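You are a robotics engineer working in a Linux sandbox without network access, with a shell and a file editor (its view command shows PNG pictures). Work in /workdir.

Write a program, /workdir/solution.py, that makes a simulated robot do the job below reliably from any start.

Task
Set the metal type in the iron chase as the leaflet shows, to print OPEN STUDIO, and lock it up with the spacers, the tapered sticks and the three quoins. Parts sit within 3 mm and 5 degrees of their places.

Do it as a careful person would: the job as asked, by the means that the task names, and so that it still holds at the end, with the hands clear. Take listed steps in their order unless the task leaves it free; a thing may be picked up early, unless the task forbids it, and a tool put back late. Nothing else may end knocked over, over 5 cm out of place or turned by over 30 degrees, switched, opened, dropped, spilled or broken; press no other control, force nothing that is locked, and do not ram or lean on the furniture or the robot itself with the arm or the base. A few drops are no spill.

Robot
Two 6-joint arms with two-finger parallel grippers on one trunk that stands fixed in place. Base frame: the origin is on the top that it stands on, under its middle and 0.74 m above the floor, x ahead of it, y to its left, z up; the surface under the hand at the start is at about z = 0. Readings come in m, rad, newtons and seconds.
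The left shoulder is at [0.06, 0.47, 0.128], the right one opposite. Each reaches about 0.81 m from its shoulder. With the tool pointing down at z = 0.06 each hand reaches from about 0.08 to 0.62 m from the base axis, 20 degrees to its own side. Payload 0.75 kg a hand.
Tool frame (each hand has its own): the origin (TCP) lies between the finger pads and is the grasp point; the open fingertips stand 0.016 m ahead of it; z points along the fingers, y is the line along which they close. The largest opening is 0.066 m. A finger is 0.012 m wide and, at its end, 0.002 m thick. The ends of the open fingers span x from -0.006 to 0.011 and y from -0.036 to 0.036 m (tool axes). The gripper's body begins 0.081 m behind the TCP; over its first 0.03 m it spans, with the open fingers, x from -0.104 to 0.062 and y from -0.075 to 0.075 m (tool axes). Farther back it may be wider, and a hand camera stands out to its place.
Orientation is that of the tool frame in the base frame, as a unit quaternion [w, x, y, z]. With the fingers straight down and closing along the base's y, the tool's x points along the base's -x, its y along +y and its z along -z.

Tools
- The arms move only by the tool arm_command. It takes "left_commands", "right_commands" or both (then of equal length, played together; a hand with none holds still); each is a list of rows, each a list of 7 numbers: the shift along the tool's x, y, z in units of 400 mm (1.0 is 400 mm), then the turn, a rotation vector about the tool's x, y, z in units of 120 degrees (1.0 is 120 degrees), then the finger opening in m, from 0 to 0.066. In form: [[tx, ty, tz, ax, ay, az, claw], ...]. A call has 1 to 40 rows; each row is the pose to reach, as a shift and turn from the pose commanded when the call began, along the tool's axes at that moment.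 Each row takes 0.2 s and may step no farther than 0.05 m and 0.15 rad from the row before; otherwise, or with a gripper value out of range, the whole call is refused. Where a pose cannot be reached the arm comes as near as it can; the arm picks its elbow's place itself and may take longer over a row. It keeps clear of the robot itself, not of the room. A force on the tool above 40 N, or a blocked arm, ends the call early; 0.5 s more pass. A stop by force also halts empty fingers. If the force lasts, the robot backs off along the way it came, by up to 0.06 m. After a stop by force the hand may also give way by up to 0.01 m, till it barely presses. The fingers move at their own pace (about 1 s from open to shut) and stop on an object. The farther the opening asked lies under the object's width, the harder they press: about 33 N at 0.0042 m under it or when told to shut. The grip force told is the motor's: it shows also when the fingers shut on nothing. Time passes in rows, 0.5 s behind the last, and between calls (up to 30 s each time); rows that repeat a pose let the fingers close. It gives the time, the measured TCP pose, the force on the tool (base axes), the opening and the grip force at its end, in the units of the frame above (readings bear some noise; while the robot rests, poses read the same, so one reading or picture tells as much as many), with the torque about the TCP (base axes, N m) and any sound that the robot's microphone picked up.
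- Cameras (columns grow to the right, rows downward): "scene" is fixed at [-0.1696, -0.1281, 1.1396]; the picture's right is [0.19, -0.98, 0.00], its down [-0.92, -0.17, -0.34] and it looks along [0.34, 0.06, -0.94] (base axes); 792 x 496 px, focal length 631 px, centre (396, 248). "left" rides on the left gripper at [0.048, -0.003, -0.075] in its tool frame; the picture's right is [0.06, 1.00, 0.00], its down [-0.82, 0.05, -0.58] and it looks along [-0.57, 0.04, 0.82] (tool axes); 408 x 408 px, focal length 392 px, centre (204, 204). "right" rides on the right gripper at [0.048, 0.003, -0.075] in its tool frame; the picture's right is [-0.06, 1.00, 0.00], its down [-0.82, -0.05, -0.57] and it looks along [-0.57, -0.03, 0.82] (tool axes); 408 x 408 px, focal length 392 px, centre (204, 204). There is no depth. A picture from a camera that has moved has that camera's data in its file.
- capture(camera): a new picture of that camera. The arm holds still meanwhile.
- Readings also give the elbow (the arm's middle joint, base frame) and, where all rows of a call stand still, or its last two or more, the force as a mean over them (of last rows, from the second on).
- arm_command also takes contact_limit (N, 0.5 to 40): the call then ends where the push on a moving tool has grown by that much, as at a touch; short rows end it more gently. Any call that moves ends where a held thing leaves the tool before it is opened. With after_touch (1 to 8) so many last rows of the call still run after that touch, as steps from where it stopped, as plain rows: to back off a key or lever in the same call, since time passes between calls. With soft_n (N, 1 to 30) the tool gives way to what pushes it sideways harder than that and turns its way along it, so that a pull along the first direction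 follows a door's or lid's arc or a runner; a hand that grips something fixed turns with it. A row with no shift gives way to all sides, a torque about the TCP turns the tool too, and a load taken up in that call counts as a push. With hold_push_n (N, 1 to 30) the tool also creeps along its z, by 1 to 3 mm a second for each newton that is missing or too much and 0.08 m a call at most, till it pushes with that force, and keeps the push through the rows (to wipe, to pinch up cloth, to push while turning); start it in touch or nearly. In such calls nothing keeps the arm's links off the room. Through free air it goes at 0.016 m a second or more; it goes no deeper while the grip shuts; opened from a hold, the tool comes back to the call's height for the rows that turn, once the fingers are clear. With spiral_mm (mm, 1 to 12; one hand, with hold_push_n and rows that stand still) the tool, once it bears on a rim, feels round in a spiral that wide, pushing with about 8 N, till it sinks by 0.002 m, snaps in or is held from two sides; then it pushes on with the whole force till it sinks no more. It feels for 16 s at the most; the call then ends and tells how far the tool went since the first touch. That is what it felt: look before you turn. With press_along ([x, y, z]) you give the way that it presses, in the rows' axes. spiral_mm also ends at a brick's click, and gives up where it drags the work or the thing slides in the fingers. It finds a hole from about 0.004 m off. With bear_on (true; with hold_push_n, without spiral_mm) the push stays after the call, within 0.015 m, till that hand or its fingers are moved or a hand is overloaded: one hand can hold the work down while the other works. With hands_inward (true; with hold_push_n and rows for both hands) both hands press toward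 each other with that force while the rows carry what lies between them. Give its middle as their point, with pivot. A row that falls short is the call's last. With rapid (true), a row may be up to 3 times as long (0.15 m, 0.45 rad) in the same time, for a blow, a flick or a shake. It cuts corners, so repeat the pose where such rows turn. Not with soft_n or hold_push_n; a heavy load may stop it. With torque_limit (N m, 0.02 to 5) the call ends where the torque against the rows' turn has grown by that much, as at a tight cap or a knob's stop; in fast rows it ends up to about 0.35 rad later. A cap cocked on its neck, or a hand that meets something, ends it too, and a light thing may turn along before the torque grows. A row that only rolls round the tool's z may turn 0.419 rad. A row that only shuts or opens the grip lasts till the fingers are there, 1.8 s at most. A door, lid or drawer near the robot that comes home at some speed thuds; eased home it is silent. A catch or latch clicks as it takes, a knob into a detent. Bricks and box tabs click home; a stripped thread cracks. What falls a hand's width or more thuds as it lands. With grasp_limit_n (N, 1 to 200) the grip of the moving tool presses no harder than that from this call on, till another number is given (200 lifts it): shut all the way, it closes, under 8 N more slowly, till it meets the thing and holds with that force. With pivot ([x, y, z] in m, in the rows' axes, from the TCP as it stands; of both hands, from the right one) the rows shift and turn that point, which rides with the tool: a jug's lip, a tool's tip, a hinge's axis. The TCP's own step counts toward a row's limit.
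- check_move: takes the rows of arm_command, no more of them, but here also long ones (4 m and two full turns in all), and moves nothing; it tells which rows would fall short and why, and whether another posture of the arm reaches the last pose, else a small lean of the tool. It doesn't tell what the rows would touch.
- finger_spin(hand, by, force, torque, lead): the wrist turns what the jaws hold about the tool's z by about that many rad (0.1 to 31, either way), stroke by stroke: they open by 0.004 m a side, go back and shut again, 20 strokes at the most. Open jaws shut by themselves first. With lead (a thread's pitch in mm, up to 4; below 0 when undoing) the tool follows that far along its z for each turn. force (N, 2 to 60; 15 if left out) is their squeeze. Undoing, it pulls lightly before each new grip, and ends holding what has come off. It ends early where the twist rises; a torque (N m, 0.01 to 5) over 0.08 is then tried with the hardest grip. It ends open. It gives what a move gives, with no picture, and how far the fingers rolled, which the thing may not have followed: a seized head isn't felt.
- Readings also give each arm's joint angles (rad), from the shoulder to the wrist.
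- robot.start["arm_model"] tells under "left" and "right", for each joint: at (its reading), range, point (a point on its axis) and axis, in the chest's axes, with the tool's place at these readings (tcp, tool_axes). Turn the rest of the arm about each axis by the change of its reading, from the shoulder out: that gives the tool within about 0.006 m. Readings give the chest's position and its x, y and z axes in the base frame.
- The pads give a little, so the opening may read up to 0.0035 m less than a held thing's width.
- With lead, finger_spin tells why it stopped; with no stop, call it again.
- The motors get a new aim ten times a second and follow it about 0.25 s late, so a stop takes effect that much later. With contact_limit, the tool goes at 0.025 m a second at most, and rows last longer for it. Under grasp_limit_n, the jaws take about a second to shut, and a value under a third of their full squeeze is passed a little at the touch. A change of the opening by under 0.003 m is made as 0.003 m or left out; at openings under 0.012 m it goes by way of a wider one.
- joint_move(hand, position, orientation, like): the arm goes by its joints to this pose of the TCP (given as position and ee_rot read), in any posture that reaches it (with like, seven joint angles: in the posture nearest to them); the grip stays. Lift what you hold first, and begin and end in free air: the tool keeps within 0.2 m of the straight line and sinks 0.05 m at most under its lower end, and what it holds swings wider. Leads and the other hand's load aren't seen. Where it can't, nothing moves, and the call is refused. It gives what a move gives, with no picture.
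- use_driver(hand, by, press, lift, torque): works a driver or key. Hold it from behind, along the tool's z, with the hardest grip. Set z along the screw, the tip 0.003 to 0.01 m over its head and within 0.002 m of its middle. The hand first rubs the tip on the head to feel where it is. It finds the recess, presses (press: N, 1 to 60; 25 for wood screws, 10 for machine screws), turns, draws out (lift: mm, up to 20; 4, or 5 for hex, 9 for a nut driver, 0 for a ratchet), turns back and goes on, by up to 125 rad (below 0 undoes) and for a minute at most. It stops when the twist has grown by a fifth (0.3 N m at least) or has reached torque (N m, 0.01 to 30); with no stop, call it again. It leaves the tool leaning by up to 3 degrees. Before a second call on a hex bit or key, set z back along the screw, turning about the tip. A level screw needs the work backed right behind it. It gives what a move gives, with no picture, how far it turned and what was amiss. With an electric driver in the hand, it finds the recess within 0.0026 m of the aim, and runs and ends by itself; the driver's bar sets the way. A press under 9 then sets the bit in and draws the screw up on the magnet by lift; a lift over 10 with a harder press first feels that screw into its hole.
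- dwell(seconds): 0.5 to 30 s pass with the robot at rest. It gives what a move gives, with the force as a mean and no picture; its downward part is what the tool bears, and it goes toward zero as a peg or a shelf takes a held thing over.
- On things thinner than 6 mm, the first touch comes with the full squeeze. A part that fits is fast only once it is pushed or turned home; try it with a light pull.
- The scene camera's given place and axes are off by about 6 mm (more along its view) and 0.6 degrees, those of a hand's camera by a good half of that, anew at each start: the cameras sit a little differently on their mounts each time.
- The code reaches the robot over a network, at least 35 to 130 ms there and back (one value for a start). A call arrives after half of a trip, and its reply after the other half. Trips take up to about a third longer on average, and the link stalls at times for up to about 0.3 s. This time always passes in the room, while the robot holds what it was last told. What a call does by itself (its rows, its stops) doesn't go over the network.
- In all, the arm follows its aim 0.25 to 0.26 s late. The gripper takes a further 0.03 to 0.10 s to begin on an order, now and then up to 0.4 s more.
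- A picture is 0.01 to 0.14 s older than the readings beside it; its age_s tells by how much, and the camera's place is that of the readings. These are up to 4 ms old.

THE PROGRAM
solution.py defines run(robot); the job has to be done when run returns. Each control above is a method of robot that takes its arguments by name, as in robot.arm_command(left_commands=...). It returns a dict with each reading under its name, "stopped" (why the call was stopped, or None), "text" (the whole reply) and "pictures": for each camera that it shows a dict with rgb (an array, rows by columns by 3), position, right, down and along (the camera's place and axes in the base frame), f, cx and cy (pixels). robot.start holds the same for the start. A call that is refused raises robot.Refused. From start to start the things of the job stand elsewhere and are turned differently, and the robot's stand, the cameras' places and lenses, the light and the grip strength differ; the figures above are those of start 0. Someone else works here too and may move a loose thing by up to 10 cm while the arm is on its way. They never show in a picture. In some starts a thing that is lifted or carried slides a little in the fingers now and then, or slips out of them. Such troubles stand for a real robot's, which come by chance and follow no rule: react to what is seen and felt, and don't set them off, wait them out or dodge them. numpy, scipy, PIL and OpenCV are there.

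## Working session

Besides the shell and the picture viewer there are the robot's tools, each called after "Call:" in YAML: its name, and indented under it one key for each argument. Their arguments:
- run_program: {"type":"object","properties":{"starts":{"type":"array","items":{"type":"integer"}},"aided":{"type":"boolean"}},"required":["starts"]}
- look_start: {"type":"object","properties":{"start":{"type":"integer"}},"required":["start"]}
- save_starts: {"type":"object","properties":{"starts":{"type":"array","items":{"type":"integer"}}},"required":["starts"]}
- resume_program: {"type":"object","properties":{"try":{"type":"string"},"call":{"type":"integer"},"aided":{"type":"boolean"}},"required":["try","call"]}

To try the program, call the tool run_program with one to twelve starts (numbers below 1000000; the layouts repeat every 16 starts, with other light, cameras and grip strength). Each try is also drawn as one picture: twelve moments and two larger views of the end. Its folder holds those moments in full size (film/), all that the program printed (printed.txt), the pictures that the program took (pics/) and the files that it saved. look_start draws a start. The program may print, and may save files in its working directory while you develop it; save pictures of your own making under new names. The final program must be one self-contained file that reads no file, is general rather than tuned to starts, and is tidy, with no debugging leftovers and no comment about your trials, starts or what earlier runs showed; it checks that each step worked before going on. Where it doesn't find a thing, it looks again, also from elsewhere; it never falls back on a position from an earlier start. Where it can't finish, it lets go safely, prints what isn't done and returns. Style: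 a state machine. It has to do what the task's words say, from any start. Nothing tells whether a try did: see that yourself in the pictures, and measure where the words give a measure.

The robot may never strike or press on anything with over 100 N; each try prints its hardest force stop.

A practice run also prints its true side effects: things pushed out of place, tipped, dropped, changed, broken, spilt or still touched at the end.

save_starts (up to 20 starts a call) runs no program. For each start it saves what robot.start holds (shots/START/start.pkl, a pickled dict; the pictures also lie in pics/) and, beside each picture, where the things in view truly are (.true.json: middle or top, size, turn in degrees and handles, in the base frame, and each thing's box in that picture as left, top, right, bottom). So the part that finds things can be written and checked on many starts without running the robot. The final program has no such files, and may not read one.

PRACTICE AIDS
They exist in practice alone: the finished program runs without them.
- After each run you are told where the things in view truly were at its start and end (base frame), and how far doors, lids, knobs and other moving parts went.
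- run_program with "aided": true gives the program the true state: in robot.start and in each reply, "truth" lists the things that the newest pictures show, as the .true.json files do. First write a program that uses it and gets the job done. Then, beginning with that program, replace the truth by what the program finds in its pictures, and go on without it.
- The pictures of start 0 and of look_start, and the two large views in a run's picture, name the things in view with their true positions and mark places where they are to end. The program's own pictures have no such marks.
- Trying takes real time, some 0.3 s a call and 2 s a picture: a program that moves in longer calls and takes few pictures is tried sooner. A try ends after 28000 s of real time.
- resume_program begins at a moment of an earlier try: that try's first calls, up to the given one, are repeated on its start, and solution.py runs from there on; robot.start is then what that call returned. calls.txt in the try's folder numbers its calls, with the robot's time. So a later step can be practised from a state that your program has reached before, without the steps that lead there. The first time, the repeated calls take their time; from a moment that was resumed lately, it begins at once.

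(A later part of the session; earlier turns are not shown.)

```bash
cd /workdir && cat src/56_fit.py src/57_search.py src/60_arm.py
```

```text
# ---------------------------------------------------------------------------------------------
# Fitting a shape to the edges in pictures
# ---------------------------------------------------------------------------------------------

class Trace:
    """How strong an edge the pictures show at and beside each visible edge piece of a shape."""

    STEPS = np.arange(-30, 31)
    ALONG = np.array([0.15, 0.38, 0.62, 0.85])[:, None, None]

    def __init__(self, shape, pose, views, solids, reach):
        solids = np.concatenate([solids, shape.solids_at(pose)])
        columns = zip(*[self.profiles(shape, pose, view, solids, reach) for view in views])
        contrast, self.slopes, self.steps, self.weights, self.on_mark = map(np.concatenate, columns)
        highest = maximum_filter1d(contrast, 7, axis=1)
        self.strength = contrast * highest / (highest ** 2 + 0.07 ** 2)
        self.peaks = np.where(contrast >= maximum_filter1d(contrast, 3, axis=1), self.strength, 0)
        self.offsets = self.steps[:, None] * self.STEPS[2:-2]

    def profiles(self, shape, pose, view, solids, reach):
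        pieces = shape.pieces(carry(inverse(pose), view.eye[None])[0])
        on_mark = np.arange(len(pieces)) >= len(shape.edges)
        ends = view.pixels(carry(pose, pieces))
        length = norm(ends[:, 1] - ends[:, 0])
        seen = (length > 1.5) & (sample(view.room, ends).min(1) > 5)
        seen[seen] = ~hidden(carry(pose, pieces[seen].mean(1)), view.eye, solids)
        pieces, ends, length, on_mark = pieces[seen], ends[seen], length[seen], on_mark[seen]
        along = ends[:, 1] - ends[:, 0]
        across = np.c_[-along[:, 1], along[:, 0]] / length[:, None]
        moved = view.pixels(carry(pose @ screw(np.eye(7, 6) * 1e-6), pieces.mean(1)))
        slopes = ((moved[:6] - moved[6]) * across).sum(-1).T / 1e-6
        steps = np.maximum(0.5, np.abs(slopes) @ reach / 28)
        pixels = (ends[:, None, None, 0] + along[:, None, None] * self.ALONG
                  + (across * steps[:, None])[:, None, None] * self.STEPS[:, None])
        colours = sample(view.smooth, pixels).mean(1)
        change = (colours[:, 4:] - colours[:, :-4]) / (colours.mean((1, 2))[:, None, None] + 10)
        contrast = np.where(on_mark[:, None], np.maximum(change[..., 1] * 0.6, 0), norm(change) / np.sqrt(3))
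        contrast *= sample(view.room, pixels[:, 1, 2:-2]) > 3 + 2 * steps[:, None]
        return contrast, slopes, steps, shape.weights[seen] * np.minimum(length / 8, 1), on_mark

    def at(self, twists):
        """Each piece's edge strength with the shape moved by each of these twists."""
        columns = np.rint(twists @ self.slopes.T / self.steps).astype(int) + len(self.STEPS) // 2 - 2
        return self.strength[np.arange(len(self.steps)), np.clip(columns, 0, len(self.STEPS) - 5)]

    def search(self, reach):
        """The best twist on a grid within reach."""
        twists = grid(*[np.linspace(-limit, limit, 11) if limit else [0.0] for limit in reach])
        pull = ((twists / np.maximum(reach, 1e-9)) ** 2).sum(1)
        return twists[np.argmax(self.at(twists) @ self.weights * (1 - 0.02 * pull))]

    def solve(self, gone, spread):
        """The twist that lays the pieces on their nearest edges, and its standard deviations."""
        twist, rows = np.zeros(6), np.arange(len(self.steps))
        for width in (2.5, 1.8, 1.2, 1.0):
            misses = self.offsets - (self.slopes @ twist)[:, None]
            belief = self.peaks / (1 + (misses / width) ** 2) ** 2
            best = belief.argmax(1)
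            weighted = self.slopes.T * belief[rows, best] * self.weights
            covariance = np.linalg.inv(weighted @ self.slopes + np.diag(spread ** -2))
            twist = covariance @ (weighted @ self.offsets[rows, best] - gone / spread ** 2)
        return twist, np.sqrt(np.diag(covariance))

    def agreement(self, twist, chosen):
        """How well the chosen pieces lie on edges, from 0 to 1; NaN if too few of them show."""
        near = np.abs(self.offsets - (self.slopes @ twist)[:, None]) < 1.3
        weights = self.weights * chosen
        return (self.peaks * near).max(1, initial=0) @ weights / weights.sum() if weights.sum() > 2.5 else np.nan


@dataclass
class Fit:
    pose: np.ndarray
    doubt: np.ndarray
    body: float
    mark: float

    @property
    def score(self):
        return np.nan_to_num(self.body if np.isnan(self.mark) else 0.35 * self.body + 0.65 * self.mark)


def flat_reach(shape, distance):
    """How far a shape that lies flat is looked for: in x, y and yaw. A bar is looked for farther along its length."""
    extent = np.ptp(shape.outline, axis=0)
    return np.r_[distance * np.where(extent > 3 * extent[::-1], 2, 1), 0, 0, 0, min(distance / shape.radius, 12 * DEG)]


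def fit_shape(shape, pose, views, solids, reach, spread=None):
    """Refines a pose. It is searched for within reach, and then let go as far as spread allows."""
    spread = np.maximum(reach if spread is None else spread, 1e-7)
    start = pose
    for share in (1, 0.3):
        pose = pose @ screw(Trace(shape, pose, views, solids, reach * share).search(reach * share))
    for _ in range(2):
        trace = Trace(shape, pose, views, solids, np.zeros(6))
        twist, doubt = trace.solve(unscrew(inverse(start) @ pose), spread)
        pose = pose @ screw(twist)
    return Fit(pose, doubt, trace.agreement(twist, ~trace.on_mark), trace.agreement(twist, trace.on_mark))


# ---------------------------------------------------------------------------------------------
# Searching the table
# ---------------------------------------------------------------------------------------------

TABLE = np.array([(-0.08, -0.62), (0.72, 0.58)])
HALF_TURN = turn(2, np.pi)


class Chart:
    """The table from above at one height: the strength of edges in eight directions, and the colour."""

    CELL = 1.5 * MM

    def __init__(self, views, height, area, solids):
        axes = [np.arange(*ends, self.CELL) for ends in area.T]
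        self.points = points = at_height(np.stack(np.meshgrid(*axes, indexing='ij'), -1), height)
        angles = np.arange(8) * np.pi / 8
        sums = np.zeros(points.shape[:2] + (11,), np.float32)
        for view in views:
            low, high = np.maximum(0, (view.eye[:2] + [[-0.33], [0.33]] - area[0]) / self.CELL).astype(int)
            near = points[low[0]:high[0], low[1]:high[1]]
            if not near.size:
                continue
            pixels, away = view.pixels(near), norm(near - view.eye)
            weight = ((view.eye[2] - height) / away) ** 6 / away * (sample(view.room, pixels) > 8)
            weight[weight > 0] *= ~hidden(near[weight > 0], view.eye, solids)
            log = sample(view.log, pixels)
            down, right = (cv2.Sobel(log, -1, dx, dy, scale=0.25) for dx, dy in ((0, 1), (1, 0)))
            tensor = np.stack([down * down, 2 * down * right, right * right], -1).mean(2)
            power = tensor[..., :1] + tensor[..., 2:] + 1e-9
            share = tensor @ np.array([np.cos(angles) ** 2, np.cos(angles) * np.sin(angles), np.sin(angles) ** 2]) / power
            layers = [share ** 4 * power / (power + 0.1 ** 2), chroma(log) - view.arm.wood, np.ones_like(power)]
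            sums[low[0]:high[0], low[1]:high[1]] += np.concatenate(layers, -1) * weight[..., None]
        self.seen = sums[..., 10]
        means = sums / (sums[..., 10:] + 1e-4)
        self.edges = [cv2.dilate((250 * means[..., k]).astype(np.uint16), np.ones((2, 2))) for k in range(8)]
        self.colours = means[..., 8:10]

    def like(self, colour):
        return (250 * likeness(self.colours, colour) * (self.seen > 1e-3)).astype(np.uint16)

    def match(self, edge_probes, colour_probes, yaws, count, taken=NO_SOLIDS):
        """The best places, outside the taken solids, for a pattern of edges and colours: (score, x, y, yaw)."""
        rows, columns = self.seen.shape
        pad = int(max(norm(point) for point, _ in edge_probes + colour_probes) / self.CELL) + 2
        edges = [np.pad(layer, pad) for layer in self.edges]
        colours = {colour: np.pad(self.like(colour), pad) for colour in {colour for _, colour in colour_probes}}

        def mean(probes, yaw):
            total = np.zeros((rows, columns), np.uint16)
            for point, layer in probes:
                row, column = np.rint(turn(2, yaw)[:2, :2] @ point / self.CELL).astype(int) + pad
                total += layer[row:row + rows, column:column + columns]
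            return total * np.float32(1 / (250 * len(probes)))

        best, best_yaw = np.zeros((2, rows, columns), np.float32)
        for yaw in yaws:
            score = mean([(point, edges[round((angle + yaw) / np.pi * 8) % 8]) for point, angle in edge_probes], yaw)
            score *= mean([(point, colours[colour]) for point, colour in colour_probes], yaw)
            best_yaw[score > best] = yaw
            np.maximum(best, score, out=best)
        best[best > 0.2] *= gap_to(self.points[best > 0.2], taken) > 0
        found = []
        for _ in range(count):
            row, column = np.unravel_index(best.argmax(), best.shape)
            found.append((best[row, column], *self.points[row, column, :2], best_yaw[row, column]))
            cv2.circle(best, (int(column), int(row)), 12, 0, -1)
        return found


def probes(pieces, normals, count):
    """About so many points on edge pieces, each with the direction across its edge."""
    step = max(1, round(len(pieces) / count))
    return list(zip(pieces.mean(1), np.arctan2(normals[:, 1], normals[:, 0])))[::step]


def side_probes(outline, per_side):
    """As many probes on each side of an outline, so that a bar's ends count as much as its flanks."""
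    shares = (np.arange(per_side) + 1) / (per_side + 1)
    return [(start + (end - start) * share, np.arctan2(normal[1], normal[0]))
            for start, end, normal in zip(outline, np.roll(outline, -1, 0), outward(outline)) for share in shares]


def likeness(colours, colour):
    return 1 / (1 + (norm(colours - np.array(colour)) / (0.2 + 0.15 * norm(colour))) ** 4)


def top_points(shape):
    """Points spread over a shape's top face, off its middle."""
    a, b = grid([0.15, 0.38, 0.62, 0.85], [0.2, 0.8]).T[..., None]
    corners = np.roll(shape.outline, int(norm(shape.outline[1] - shape.outline[0]) < norm(shape.outline[2] - shape.outline[1])), 0)
    return (1 - b) * ((1 - a) * corners[0] + a * corners[1]) + b * ((1 - a) * corners[3] + a * corners[2])


def colour_match(part, pose, views, solids):
    """How like the part's colour its top shows at this pose, from 0 to 1."""
    points = carry(pose, at_height(top_points(part.shape), part.shape.height))
    likes = [0.0]
    for view in views:
        pixels = view.pixels(points)
        seen = (sample(view.room, pixels) > 5) & ~hidden(points, view.eye, solids)
        if seen.any():
            likes.append(likeness(chroma(sample(view.log, pixels[seen])) - view.arm.wood, part.colour).mean())
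    return max(likes)


def best_views(shape, pose, views, solids, count):
    """The views that show most of a shape at this pose, from near and from above."""
    points = carry(pose, at_height(cut_up(shape.outline, shape.radius / 3)[0][:, 0], shape.height))
    merits = []
    for view in views:
        away = norm(points - view.eye)
        seen = (sample(view.room, view.pixels(points)) > 6) & ~hidden(points, view.eye, solids)
        merits.append(seen.mean() * np.mean(seen * (view.eye[2] / away) ** 3 / away))
    return [views[k] for k in np.argsort(merits)[::-1][:count] if merits[k] > 0.25 * max(merits)]


def sightings(part, chart, base, views, solids, count):
    """Fits of the part wherever the chart shows something like it."""
    shape = part.shape
    if shape.mark_top > shape.mark_foot:
        edge_probes = side_probes(shape.outline, 4) + [probe for outline in shape.loops
                                                       for probe in probes(*cut_up(outline, 3 * MM), 36)]
    else:
        edge_probes = [probe for outline in shape.rims
                       for probe in side_probes(outline, 4) + probes(*cut_up(outline, 3 * MM), 20)]
    steps = int(np.pi * shape.radius / (2.5 * MM))
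    yaws = np.arange(steps if part.reversible or part.place is None else 2 * steps) * np.pi / steps
    fits = []
    colour_probes = [(point, part.colour) for point in top_points(shape)]
    for score, x, y, yaw in chart.match(edge_probes, colour_probes, yaws, count, solids - (0, 0, 0, 2 * MM)):
        poses = [level(x, y, yaw + flip, base) for flip in ([0] if part.reversible else [0, np.pi])]
        chosen = best_views(shape, poses[0], views, solids, 3 if part.place is not None else 8)
        if score < 0.25 or not chosen:
            continue
        fit = max((fit_shape(shape, pose, chosen, solids, flat_reach(shape, 4 * MM)) for pose in poses),
                  key=lambda fit: fit.score)
        fits.append((fit.score * min(1, 1.4 * colour_match(part, fit.pose, chosen, solids)), fit.pose, score))
    return fits


def overlap(part, pose, solids):
    """How deep the part would lie in these solids."""
    outline = cut_up(part.shape.outline, 4 * MM)[0][:, 0]
    points = at_height(np.r_[outline, outline / 2], part.shape.height / 2)
    return -gap_to(carry(pose, points), solids).min()


def search(parts, views, area, bases, solids):
    """Gives each part that the views show in this area its pose. The solids hide, and hold no part."""
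    charts, found, fixed = {}, {}, solids
    # A short bar also fits on a long one, so the longer things claim their places first.
    for size in sorted({part.shape.radius // 0.03 for part in parts}, reverse=True):
        candidates = []
        for part in [part for part in parts if part.shape.radius // 0.03 == size]:
            if part.name not in found:
                found[part.name] = []
                count = 2 + sum(other.name == part.name for other in parts)
                for base in bases:
                    storey = round((base + (part.shape.height + part.shape.mark_top) / 2) / (5.4 * MM))
                    if storey not in charts:
                        charts[storey] = Chart(views, storey * 5.4 * MM, area, fixed)
                    found[part.name] += sightings(part, charts[storey], base, views, solids, count)
            candidates += [(score, part, pose) for score, pose, _ in found[part.name]]
        for score, part, pose in sorted(candidates, key=lambda candidate: -candidate[0]):
            if part.pose is None and score > 0.5 and overlap(part, pose, solids) < 2.5 * MM:
                part.pose = pose
                solids = np.concatenate([solids, part.solids])
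    return found


def find_leaflet(views):
    """The middle of the leaflet's foot, with x pointing behind it, or None."""
    chart = Chart(views, 2 * MM, np.array([(0.33, -0.6), (0.72, 0.58)]), NO_SOLIDS)
    along = np.linspace(-0.2, 0.2, 21)
    colour_probes = [(np.array([x, y]), colour) for y in along for x, colour in ((7 * MM, GREY), (-7 * MM, (0, 0)))]
    colour_probes += [(np.array([5 * MM, y]), (0, 0)) for y in (-0.24, -0.23, -0.22, 0.22, 0.23, 0.24)]
    score, x, y, yaw = chart.match([(np.array([0, y]), 0) for y in along], colour_probes, span(35, 0.5) * DEG, 1)[0]
    return level(x, y, yaw) if score > 0.4 else None, score


# ---------------------------------------------------------------------------------------------
# Moving an arm
# ---------------------------------------------------------------------------------------------

class Arm:
    """Moves one arm to true poses, allowing for its calibration, its sag and its joints' friction."""

    IDLE_FRICTION = np.array([2.4, 1.3, 2.2, 2.8, 2.8, 3.3]) * 1e-3

    def __init__(self, robot, hand):
        self.robot, self.hand = robot, hand
        self.side = 1 if hand == 'left' else -1
        start, shot = robot.start, robot.start['pictures'][hand]
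        self.lens = Lens(shot)
        shoulder = np.add(start['arm_model'][hand]['point'][1], (0, 0, start['chest position'][2]))
        self.kinematics = Kinematics(shoulder, inverse(self.read_pose(start)) @ camera_pose(shot))
        self.wood = None
        self.opening = WIDE_OPEN
        self.take(start)
        self.lose_aim()

    def read_pose(self, reply):
        w, x, y, z = reply[f'{self.hand}_ee_rot']
        pose = shift(*reply[f'{self.hand}_position'])
        pose[:3, :3] = Rotation.from_quat([x, y, z, w]).as_matrix()
        return pose

    def take(self, reply):
        self.read = self.read_pose(reply)
        self.joints = self.kinematics.read_joints(self.read)
        self.width = reply[f'{self.hand}_width']
        self.force = np.array(reply[f'{self.hand}_ft_force'])

    def lose_aim(self):
        """Notes that the commanded pose is known only roughly, as after a stop."""
        self.aim, self.wanted, self.aim_known = self.read, self.joints, False
        self.heading, self.bias = np.zeros((2, 6))

    def fix_aim(self):
        """Makes the commanded pose known exactly, by commanding it outright. Only in free air."""
        x, y, z, w = Rotation.from_matrix(self.aim[:3, :3]).as_quat()
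        try:
            self.take(self.robot.joint_move(hand=self.hand, position=self.aim[:3, 3].tolist(),
                                            orientation=[float(part) for part in (w, x, y, z)]))
            self.aim_known = True
        except self.robot.Refused:
            pass

    @property
    def pose(self):
        return self.kinematics.pose(self.joints)

    @property
    def goal(self):
        return self.kinematics.pose(self.wanted)

    @property
    def miss(self):
        """From where the fingertips are to where they should be."""
        return (self.goal @ FINGERTIPS - self.pose @ FINGERTIPS)[:3, 3]

    def aim_for(self, joints):
        """The pose to command so that the joints, moving as they last did, come to rest here."""
        upper, fore = np.sin(joints[1] + UPPER_ARM_BEND), np.sin(joints[1] + joints[2])
        sag = np.array([0, 0.0142 * upper + 0.0111 * fore, 0.0081 * fore, 0, 0, 0])
        return self.kinematics.read_pose(joints - sag + self.heading * (self.IDLE_FRICTION + 0.65 * np.abs(sag)) + self.bias)

    def follow(self, poses, opening=None, **options):
        """Runs the tool through true poses, one to a row. Gives why it stopped, or None."""
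        rows = self.kinematics.joints(np.array(poses))
        if np.isnan(rows).any():
            raise Trouble('a pose is out of reach')
        aims = []
        for joints in rows:
            self.heading = np.clip(self.heading + (joints - self.wanted) / 0.002, -1, 1)
            self.wanted = joints
            aims.append(self.aim_for(joints))
        return self.send(aims, opening, **options)

    def glide(self, goal, step=0.012, **options):
        """Moves along a straight line, and eases in."""
        start = self.goal
        change = unscrew(inverse(start) @ goal)
        rows = int(max(norm(change[:3]) / step, norm(change[3:]) / 0.08)) + 1
        shares = np.r_[np.arange(1, rows) / rows, 1 - 0.25 / rows, 1]
        return self.follow(start @ screw(np.outer(shares, change)), **options)

    def trim(self, sideways=1.0 * MM, upright=2.0 * MM):
        """Corrects the aim till the fingertips are this near to their goal."""
        for _ in range(4):
            if norm(self.miss[:2]) < sideways and abs(self.miss[2]) < upright:
                break
            errors = np.clip(self.wanted - self.joints, -0.015, 0.015)
            self.bias += errors * np.where(errors * self.heading > 0, 0.7, 0.35)
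            self.heading = np.where(np.abs(errors) > 0.003, np.sign(errors), self.heading)
            self.send([self.aim_for(self.wanted)])

    def grip(self, opening):
        self.send([self.aim], opening)

    def send(self, aims, opening=None, **options):
        """Sends commanded poses in as many calls as it takes. Gives why it stopped, or None."""
        self.opening = self.opening if opening is None else opening
        rows = []
        for last, aim in zip([self.aim] + aims, aims):
            step = unscrew(inverse(last) @ aim)
            parts = int(max(norm(step[:3]) / 0.049, norm(step[3:]) / 0.148)) + 1
            rows += [last @ screw(step * part / parts) for part in range(1, parts + 1)]
        while rows:
            steps = unscrew(inverse(self.aim) @ np.array(rows[:40]))
            far = np.flatnonzero((norm(steps[:, :3]) > 0.39) | (norm(steps[:, 3:]) > 2.05))
            steps = steps[:far[0]] if len(far) else steps
            reply = self.robot.arm_command(**self.commands(steps, self.opening), **options)
            self.take(reply)
            stopped = reply['stopped'] or next((reply[name] for name in reply if 'out of reach' in name), None)
            if stopped:
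                self.lose_aim()
                return stopped
            self.aim, rows = rows[len(steps) - 1], rows[len(steps):]
        return None

    def commands(self, steps, opening):
        rows = np.c_[steps[:, :3] / 0.4, steps[:, 3:] / (120 * DEG), np.full(len(steps), opening)]
        return {f'{self.hand}_commands': rows.round(9).tolist()}

    def may_follow(self, poses, opening):
        """Whether the robot would let the tool run through these true poses."""
        aims = self.kinematics.read_pose(self.kinematics.joints(poses))
        steps = unscrew(inverse(self.aim) @ aims[::-(len(aims) // 40 + 1)][::-1])
        for last, step in zip(steps, steps[1:]):
            long_way = step[3:] * (1 - 2 * np.pi / max(norm(step[3:]), 1e-9))
            if norm(long_way - last[3:]) < norm(step[3:] - last[3:]):
                step[3:] = long_way
        return 'short' not in self.robot.check_move(**self.commands(steps, opening))['text']

    def look(self):
        return View(self, self.robot.capture(camera=self.hand)['pictures'][self.hand])
```

```bash
cd /workdir && cat src/70_survey.py src/75_plan.py
```

```text
# ---------------------------------------------------------------------------------------------
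# The bench: what is known of the things on it, and how the arms get about and look at them
# ---------------------------------------------------------------------------------------------

TABLE_CELLS = at_height(grid(np.arange(-0.04, 0.67, 0.02), np.arange(-0.6, 0.57, 0.02)), 0.01)
# Heights, yaws and pitches of the survey's pictures: varied, so that they calibrate the arm well.
SURVEY_STANCES = [(0.21, 0, -10), (0.21, 50, 10), (0.2, 100, -15), (0.15, 145, 15), (0.21, 90, 15), (0.21, 30, -20),
                  (0.21, -20, 10), (0.2, -70, -15), (0.21, -110, 10), (0.15, -145, -10), (0.21, -60, -5),
                  (0.21, 0, -15), (0.11, 20, 20), (0.1, -10, -10)]
FREE_HEIGHT = 0.05


def coverage(arm, tools, points, border=22):
    """Which of the points the hand's camera shows well from each of these tool poses."""
    cameras = tools @ arm.kinematics.mount
    pixels = arm.lens.pixels(carry(inverse(cameras), points))
    sight = cameras[..., None, :3, 3] - points
    steep = sight[..., 2] > np.cos(40 * DEG) * norm(sight)
    return steep & (sample(arm.lens.room(arm.kinematics.mount, WIDE_OPEN), pixels) > border)


def raised(tool, height=FREE_HEIGHT):
    """A tool pose moved straight up till the fingertips are at this height."""
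    return shift(z=np.maximum(0, height - (tool @ FINGERTIPS)[..., 2, 3])) @ tool


class Bench:
    def __init__(self, robot):
        self.arms = [Arm(robot, 'left'), Arm(robot, 'right')]
        self.room = Room(self.arms)
        self.chase, self.parts = make_chase(), make_parts()
        self.parked = set()

    def solids(self, *but):
        return np.concatenate([self.room.solids] + [thing.solids for thing in [self.chase] + self.parts
                                                    if thing.pose is not None and thing not in but])

    def in_chase(self, part):
        if part.pose is None or self.chase.pose is None:
            return False
        *across, height = (inverse(self.chase.pose) @ part.pose)[:3, 3]
        return (np.abs(across) < BED / 2 * MM).all() and abs(height - FLOOR) < 2 * MM

    # Getting about

    def other(self, arm):
        return self.arms[arm is self.arms[0]]

    def allows(self, arm, tool, opening):
        """Whether the robot lets a hand come down to this pose. It is asked only close to its own body."""
        if self.room.body_clearance(np.array([tool, raised(tool)])).min() > 0.045:
            return True
        self.park(self.other(arm))
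        try:
            return arm.may_follow(np.r_[self.room.way(arm, raised(tool)), [tool]], opening)
        except (Trouble, arm.robot.Refused):
            return False

    def travel(self, arm, goal, opening=None, load=np.zeros((0, 4))):
        """Takes a hand through free air, after the other hand has got out of the way."""
        self.park(self.other(arm))
        self.parked.discard(arm)
        self.move(arm, goal, opening, load)

    def move(self, arm, goal, opening, load):
        if not arm.aim_known:
            arm.fix_aim()
        arm.bias = np.zeros(6)
        poses = list(self.room.way(arm, goal, np.r_[HAND_BALLS, load]))
        before = poses[-2] if len(poses) > 1 else arm.goal
        easing = before @ screw(unscrew(inverse(before) @ goal) * 0.8)
        stopped = arm.follow(poses[:-1] + [easing, goal, goal], opening)
        if stopped:
            raise Trouble(f'the {arm.hand} hand was stopped on its way: {stopped}')

    def park(self, arm):
        if arm not in self.parked:
            rest = arm.kinematics.from_polar(np.array([-arm.side * 4 * DEG, 0.28, 0.2, 0, 0, 0]))
            self.move(arm, rest, WIDE_OPEN, np.zeros((0, 4)))
            self.parked.add(arm)

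    # Looking over the table

    def outlook(self, arm, worth, heights, yaws, pitches):
        """The tool pose that shows most of the table's cells by their worth, or None."""
        polar = grid(-arm.side * np.arange(-12, 110, 5) * DEG, np.arange(0.16, 0.62, 0.03), heights,
                     np.multiply(yaws, DEG), np.multiply(pitches, DEG), [0])
        tools = arm.kinematics.from_polar(polar)
        free = arm.kinematics.reaches(tools) & (self.room.clearance(tools) > 0.035) & (arm.side * tools[:, 1, 3] > -0.06)
        gains = coverage(arm, tools[free], TABLE_CELLS[worth > 0]) @ worth[worth > 0]
        effort = np.abs(polar[free] - arm.kinematics.polar(arm.goal)) @ (2, 5, 5, 1.5, 1.5, 1.5)
        return tools[free][np.argmax(gains / (12 + effort))] if gains.max(initial=0) > 2 else None

    def survey(self, arm):
        """Pictures of an arm's side of the table."""
        away = norm(TABLE_CELLS[:, :2] - arm.kinematics.shoulder[:2])
        worth = 1.0 * ((away < 0.62) & (away > 0.1) & (arm.side * TABLE_CELLS[:, 1] > -0.1))
        worth[self.room.distance(TABLE_CELLS) < 0] *= 0.4
        views = []
        for height, yaw, pitch in SURVEY_STANCES:
            tool = self.outlook(arm, worth + 0.02 * (worth > 0), [height], [yaw], [pitch])
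            if tool is not None:
                self.travel(arm, tool, WIDE_OPEN)
                views.append(arm.look())
                worth[coverage(arm, tool, TABLE_CELLS)] *= 0.25
        arm.wood = wood_chroma(views)
        return views

    def scan(self, worth, height):
        """Yields pictures, each of as many as it can of the table's cells that are still worth seeing."""
        worth = worth * (self.room.distance(TABLE_CELLS) > 0.01)
        for arm in sorted(self.arms, key=lambda arm: -arm.side * (worth @ TABLE_CELLS[:, 1])):
            for _ in range(14):
                tool = self.outlook(arm, worth, [height], range(-135, 136, 45), [-30, -10, 15])
                if tool is None:
                    break
                self.travel(arm, tool, WIDE_OPEN)
                worth[coverage(arm, tool, TABLE_CELLS, 40)] = 0
                yield arm.look()

    # Measuring one thing

    def close_up(self, arm, part):
        """The best tool pose from which to measure a part, or None."""
        shape = part.shape
        rim = carry(part.pose, at_height(cut_up(shape.outline, shape.radius / 3)[0][:, 0], shape.height))
        yaw, pitch, distance, angle = grid(np.arange(-180, 180, 20) * DEG, span(30, 10) * DEG, [0.16, 0.2, 0.24],
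                                           np.array([17, 24]) * DEG).T
        tools = tool_pose(0, 0, 0, yaw, pitch)
        target = arm.kinematics.mount[:3, 3] + distance[:, None] * np.c_[-np.sin(angle), 0 * angle, np.cos(angle)]
        tools[:, :3, 3] = rim.mean(0) - np.einsum('nij,nj->ni', tools[:, :3, :3], target)
        sight = (tools @ arm.kinematics.mount)[:, :3, 3] - rim.mean(0)
        effort = np.abs(arm.kinematics.joints(tools) - arm.wanted) @ (1, 1, 1, 0.5, 0.5, 0.5)
        costs = (self.room.strain(arm, tools) + 10 * (1 - coverage(arm, tools, rim, 18).mean(1))
                 + 12 * (1 - sight[:, 2] / distance) + 6 * distance + np.nan_to_num(effort))
        costs[((tools @ FINGERTIPS)[:, 2, 3] < FREE_HEIGHT) | (self.room.body_clearance(tools) < 0.04)] = np.inf
        return tools[costs.argmin()] if costs.min() < 9 else None

    def measure_chase(self, view):
        """Brings the chase's pose, and with it that of the parts in it, up to date. False if it is not there."""
        chase = self.chase
        fit = fit_shape(chase.shape, chase.pose, [view], self.solids(chase), flat_reach(chase.shape, 1.8 * MM))
        note('chase', fit, chase.pose)
        if np.isnan(fit.body) or fit.body < 0.5:
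            return bool(np.isnan(fit.body))
        for part in [part for part in self.parts if self.in_chase(part)]:
            part.pose = fit.pose @ inverse(chase.pose) @ part.pose
        chase.pose = fit.pose
        return True

    def measure(self, part, view, distance):
        """Brings a part's pose up to date. False if it does not show within that distance."""
        solids = self.solids(part)
        fit = fit_shape(part.shape, part.pose, [view], solids, flat_reach(part.shape, distance))
        colour = colour_match(part, fit.pose, [view], solids)
        note(part.name, fit, part.pose, colour)
        found = fit.score * min(1, 0.6 + colour) > 0.5
        if found:
            part.pose = fit.pose
        return found


# ---------------------------------------------------------------------------------------------
# Planning grasps, places to put down, and pushes
# ---------------------------------------------------------------------------------------------

LET_GO = 4.5 * MM
ROOMY = 3.5 * MM
CARRY_HEIGHT = 0.046


def centroid(outline):
    following = np.roll(outline, -1, 0)
    areas = outline[:, 0] * following[:, 1] - outline[:, 1] * following[:, 0]
    return areas @ (outline + following) / (3 * areas.sum())


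def rim_points(part, pose):
    return carry(pose, at_height(cut_up(part.shape.outline, 3 * MM)[0][:, 0], part.shape.height / 2))


def nearby(solids, points, distance):
    return solids[plane_gaps(points, solids).max(-1).min(0) < distance]


def finger_gap(tool, opening, solids):
    return gap_to(carry(tool, finger_points(opening)), solids).min()


@dataclass
class Grasp:
    """A way to hold a part: the tool's pose in the part's frame, and the width between the fingers."""
    hold: np.ndarray
    width: float
    cost: float

    def carrying(self, pose):
        """The tool's pose with the part lifted from this pose to the height at which it is carried."""
        return shift(z=CARRY_HEIGHT - pose[..., 2, 3]) @ pose @ self.hold

    def strain(self, bench, arm, pose):
        return np.maximum(bench.room.strain(arm, pose @ self.hold), bench.room.strain(arm, self.carrying(pose)))


def grasps(part):
    """Grasps across each pair of opposite sides, upright or leaning along those sides."""
    outline, normals = part.shape.outline, outward(part.shape.outline)
    found = []
    for side in range(4):
        across = normals[side] - normals[side - 2]
        across /= norm(across)
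        along = np.array([across[1], -across[0]])
        for off_middle in (0, -0.12, 0.12):
            point = centroid(outline) + off_middle * np.ptp(outline @ along) * along
            near, far = ((outline[k] - point) @ normals[k] / (across @ normals[k]) for k in (side, side - 2))
            if near - far > 0.045:
                continue
            for lean, higher in grid(span(40, 10) * DEG, [0, 2.5 * MM]):
                tool = tool_pose(*point + across * (near + far) / 2, 5.5 * MM + higher + 5 * MM * abs(np.sin(lean)),
                                 np.arctan2(along[1], along[0]), lean) @ inverse(FINGERTIPS)
                found.append(Grasp(tool, near - far, (lean / (22 * DEG)) ** 2 + 5 * abs(off_middle) + 300 * higher))
    return found


def pick_opening(grasp, pose, solids):
    """How wide the fingers can be open around a part that lies at this pose, or None."""
    for spare in (16 * MM, 11 * MM, 7 * MM):
        if finger_gap(pose @ grasp.hold, grasp.width + spare, solids) > 2 * MM:
            return grasp.width + spare
    return None


def set_backs(part):
    """The shifts from its place at which a part may be put down, to be pushed home from there."""
    if part.wedge is None:
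        return at_height(grid(np.arange(24) * MM, np.arange(24) * MM), 0)
    return at_height(np.outer(np.arange(64) * MM, part.wedge), 0)


@dataclass
class Landing:
    """Where a part is lowered, with how much room round it, and where it is then slid to and let go."""
    drop: np.ndarray
    rest: np.ndarray
    room: float = ROOMY
    cost: float = 0.0


def landing(bench, part, grasp):
    """The best landing in the chase for a part that is held so."""
    place, backs = bench.chase.pose @ part.place, set_backs(part)
    shifts, lengths = backs @ place[:3, :3].T, np.abs(backs).sum(1)
    shut, opened = (carry(place @ grasp.hold, finger_points(grasp.width + extra)) for extra in (0, LET_GO))
    low, rim = shut[:, 2] < Room.TALLEST_PART, rim_points(part, place)
    solids = nearby(bench.solids(part), np.r_[opened[low], rim], norm(shifts).max() + 5 * MM)
    shut_gaps, open_gaps, part_gaps = (np.array([gap_to(points + step, solids).min() for step in shifts])
                                       for points in (shut[low], opened[low], rim))
    room = np.minimum(np.minimum(shut_gaps, part_gaps), ROOMY)
    drop = np.argmax(room - 0.02 * lengths)
    nearer = (np.abs(backs) <= np.abs(backs[drop])).all(1) & (part_gaps > min(-1.5 * MM, part_gaps[drop] - MM))
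    nearer &= (part.wedge is None) | (lengths > 9 * MM)
    rest = np.argmin(np.where(nearer, lengths + 20 * np.maximum(0, 0.8 * MM - open_gaps), np.inf))
    cost = lengths[rest] / (0.014 if part.wedge is None else 0.05) + (ROOMY - room[drop]) / MM
    return Landing(shift(*shifts[drop]) @ place, shift(*shifts[rest]) @ place, room[drop], cost)


@dataclass
class Carry:
    """One trip of a part: into the chase, or to a stage on the table from which it can go on."""
    arm: Arm
    grasp: Grasp
    pose: np.ndarray
    cost: float
    stage: np.ndarray = None

    def allowed(self, bench, pose):
        return bench.allows(self.arm, pose @ self.grasp.hold, self.grasp.width + 12 * MM)


def ways_to_pick(bench, part):
    solids, ways = bench.solids(part), []
    for pose in [part.pose] + [part.pose @ HALF_TURN] * part.reversible:
        for grasp in grasps(part):
            opening = pick_opening(grasp, pose, solids)
            for arm in bench.arms if opening else []:
                cost = grasp.strain(bench, arm, pose) + (grasp.width + 16 * MM - opening) / (9 * MM)
                if np.isfinite(cost):
                    ways.append(Carry(arm, grasp, pose, cost))
    return ways


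def plan_carry(bench, part):
    """The best way to bring a part to the chase, directly if that goes well, else by way of a stage."""
    place, picks, known = bench.chase.pose @ part.place, ways_to_pick(bench, part), {}

    def best_endings(ways, count):
        """The cheapest of these ways to hold the part with which it can be put into the chase."""
        ways = [(way.cost + way.grasp.cost + way.grasp.strain(bench, way.arm, place), way) for way in ways]
        endings = []
        for cost, way in sorted(ways, key=lambda item: item[0]):
            if np.isinf(cost) or (len(endings) >= count and cost + 0.5 > endings[count - 1].cost):
                break
            key = way.grasp.hold.tobytes()
            if key not in known:
                known[key] = landing(bench, part, way.grasp)
            if known[key].room > 1.5 * MM and all(way.allowed(bench, pose) for pose in (way.pose, known[key].drop)):
                endings = sorted(endings + [replace(way, cost=cost + known[key].cost)], key=lambda way: way.cost)
        return endings[:count]

    direct = best_endings(picks, 1)
    if direct and direct[0].cost < 4.5:
        return direct[0]
    endings = best_endings([Carry(arm, grasp, place, 0) for arm in bench.arms for grasp in grasps(part)], 4)
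    endings += best_endings([Carry(arm, grasp, place, 0) for arm in bench.arms for grasp in grasps(part)
                             if endings and arm is not endings[0].arm], 3)
    staged = plan_stage(bench, part, picks, endings)
    options = direct + ([replace(staged, cost=staged.cost + 2.5)] if staged else [])
    if not options:
        raise Trouble(f'no way to bring the {part.name} to its place')
    return min(options, key=lambda way: way.cost)


def free_poses(bench, part):
    """Poses on the table with room all round the part."""
    x, y, yaw = grid(np.arange(0.06, 0.6, 0.015), np.arange(-0.42, 0.42, 0.015), np.arange(-180, 180, 30) * DEG).T
    cells = at_height(grid(np.arange(-0.1, 0.8, 0.004), np.arange(-0.6, 0.6, 0.004)), 5 * MM)
    gaps = np.minimum(gap_to(cells, bench.solids(part)), bench.room.distance(cells) - 0.03).reshape(-1, 300).astype(np.float32)
    poses = level(x, y, yaw)
    rims = carry(poses, at_height(cut_up(part.shape.outline, 15 * MM)[0][:, 0], 0))
    return poses[sample(gaps, (rims[..., 1::-1] - (-0.6, -0.1)) / 0.004).min(1) > 0.02]


def nearest_stage(bench, arm, part, grasp):
    """The nearest free spot of the table on which a part in the hand can be put down."""
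    stages = free_poses(bench, part)
    moves = np.abs(arm.kinematics.joints(stages @ grasp.hold) - arm.joints).sum(1)
    costs = grasp.strain(bench, arm, stages) + np.nan_to_num(moves) + 4 * norm(stages[:, :2, 3] - bench.chase.pose[:2, 3])
    if np.isinf(costs.min()):
        raise Trouble(f'no free spot for the {part.name}')
    return stages[costs.argmin()]


def plan_stage(bench, part, picks, endings):
    """The best first trip to a free spot of the table from which one of the endings can pick the part."""
    if not picks or not endings:
        return None
    stages = free_poses(bench, part)
    onward = np.min([way.cost + way.grasp.strain(bench, way.arm, stages) for way in endings], 0)
    stages, onward = stages[np.isfinite(onward)], onward[np.isfinite(onward)]
    options = []
    for arm in bench.arms if len(stages) else []:
        own = sorted([way for way in picks if way.arm is arm], key=lambda way: way.cost + way.grasp.cost)
        for way in own[:4] + own[4::max(3, len(own) // 16)]:
            costs = (way.cost + way.grasp.cost / 2 + way.grasp.strain(bench, arm, stages) + onward
                     + 2 * norm(stages[:, :2, 3] - bench.chase.pose[:2, 3]))
            options.append(replace(way, cost=costs.min(), stage=stages[costs.argmin()]))
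    return next((way for way in sorted(options, key=lambda way: way.cost)
                 if np.isfinite(way.cost) and way.allowed(bench, way.pose) and way.allowed(bench, way.stage)), None)


@dataclass
class Push:
    """A stroke of the shut fingers: it starts behind a part, and at its end the part is home."""
    arm: Arm
    start: np.ndarray
    touch: np.ndarray
    end: np.ndarray
    cost: float


def pushing_tools(tippiness):
    """Tool poses (and their costs) that push along x with one side of the shut fingers, tips at the origin."""
    for yaw, flare in np.radians([(0, 20), (90, 24), (180, 11), (270, 24)]):
        for slope, roll in grid([flare, flare / 2, -3 * DEG], span(30, 15) * DEG):
            tool = turn(1, slope) @ turn(0, roll) @ turn(1, -flare) @ tool_pose(0, 0, 0, yaw) @ inverse(FINGERTIPS)
            yield tool, 8 * (1 + tool[2, 2]) + tippiness * max(slope, 0) / (20 * DEG) + abs(roll)


def plan_push(bench, arm, part, way):
    """The best stroke that takes a part home, bearing on the side of it that faces away from way."""
    shape, solids = part.shape, bench.solids(part)
    middle = carry(part.pose, at_height(centroid(shape.outline)[None], 0))[0]
    frame = level(*middle[:2], np.arctan2(way[1], way[0]), FLOOR)
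    homing = bench.chase.pose @ part.place @ inverse(part.pose)
    sides = part.solids[0, :4]
    back = sides[np.argmin(sides[:, :3] @ way)]
    length, width = np.ptp(carry(inverse(frame) @ part.pose, at_height(shape.outline, 0)), axis=0)[:2]
    lagging_end = np.clip(-yaw_of(homing) * width / (10 * MM), -0.3, 0.3)
    solids = nearby(solids, middle[None], shape.radius + 0.1)
    fingers, options = finger_points(0), []
    for tool, cost in pushing_tools((shape.height / length) ** 2):
        points = carry(tool, fingers)
        for height, off_middle in grid([4.5 * MM, 8 * MM], span(0.3, 0.1)):
            lift = height - points[:, 2].min()
            low = points[points[:, 2] + lift < shape.height + 0.7 * MM]
            front = low[low[:, 0] > low[:, 0].max() - 0.5 * MM]
            placed = frame @ shift(0, off_middle * width - front[:, 1].mean(), lift)
            touch = shift(*way * ((carry(placed, low) @ back[:3] + back[3]) / -(back[:3] @ way)).min()) @ placed @ tool
            forward, aside = (((homing - np.eye(4)) @ touch @ FINGERTIPS)[:3, 3] @ frame[:3, :3])[:2]
            end = shift(*frame[:3, :3] @ (forward, np.clip(aside, -3 * MM, 3 * MM), 0)) @ touch
            options += [Push(arm, shift(*-way * run_up) @ touch, touch, end,
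                             cost + 200 * height + (6 + 40 * width) * abs(off_middle - lagging_end) + extra)
                        for run_up, extra in ((4.5 * MM, 0), (2.5 * MM, 0.6), (1 * MM, 1.2))]
    starts, ends = np.array([push.start for push in options]), np.array([push.end for push in options])
    strains = np.max([bench.room.strain(arm, tools) for tools in (starts, ends, raised(starts), raised(ends))], 0)
    options = [replace(push, cost=push.cost + strain) for push, strain in zip(options, strains) if np.isfinite(strain)]
    best = None
    for push in sorted(options, key=lambda push: push.cost):
        if best and push.cost > best.cost:
            break
        gap = min(finger_gap(tool, 0, solids) for tool in (push.start, push.end))
        cost = push.cost + max(0, 2 * MM - gap) / MM
        if gap > 0 and (not best or cost < best.cost) and bench.allows(arm, push.start, 0):
            best = replace(push, cost=cost)
    return best
```

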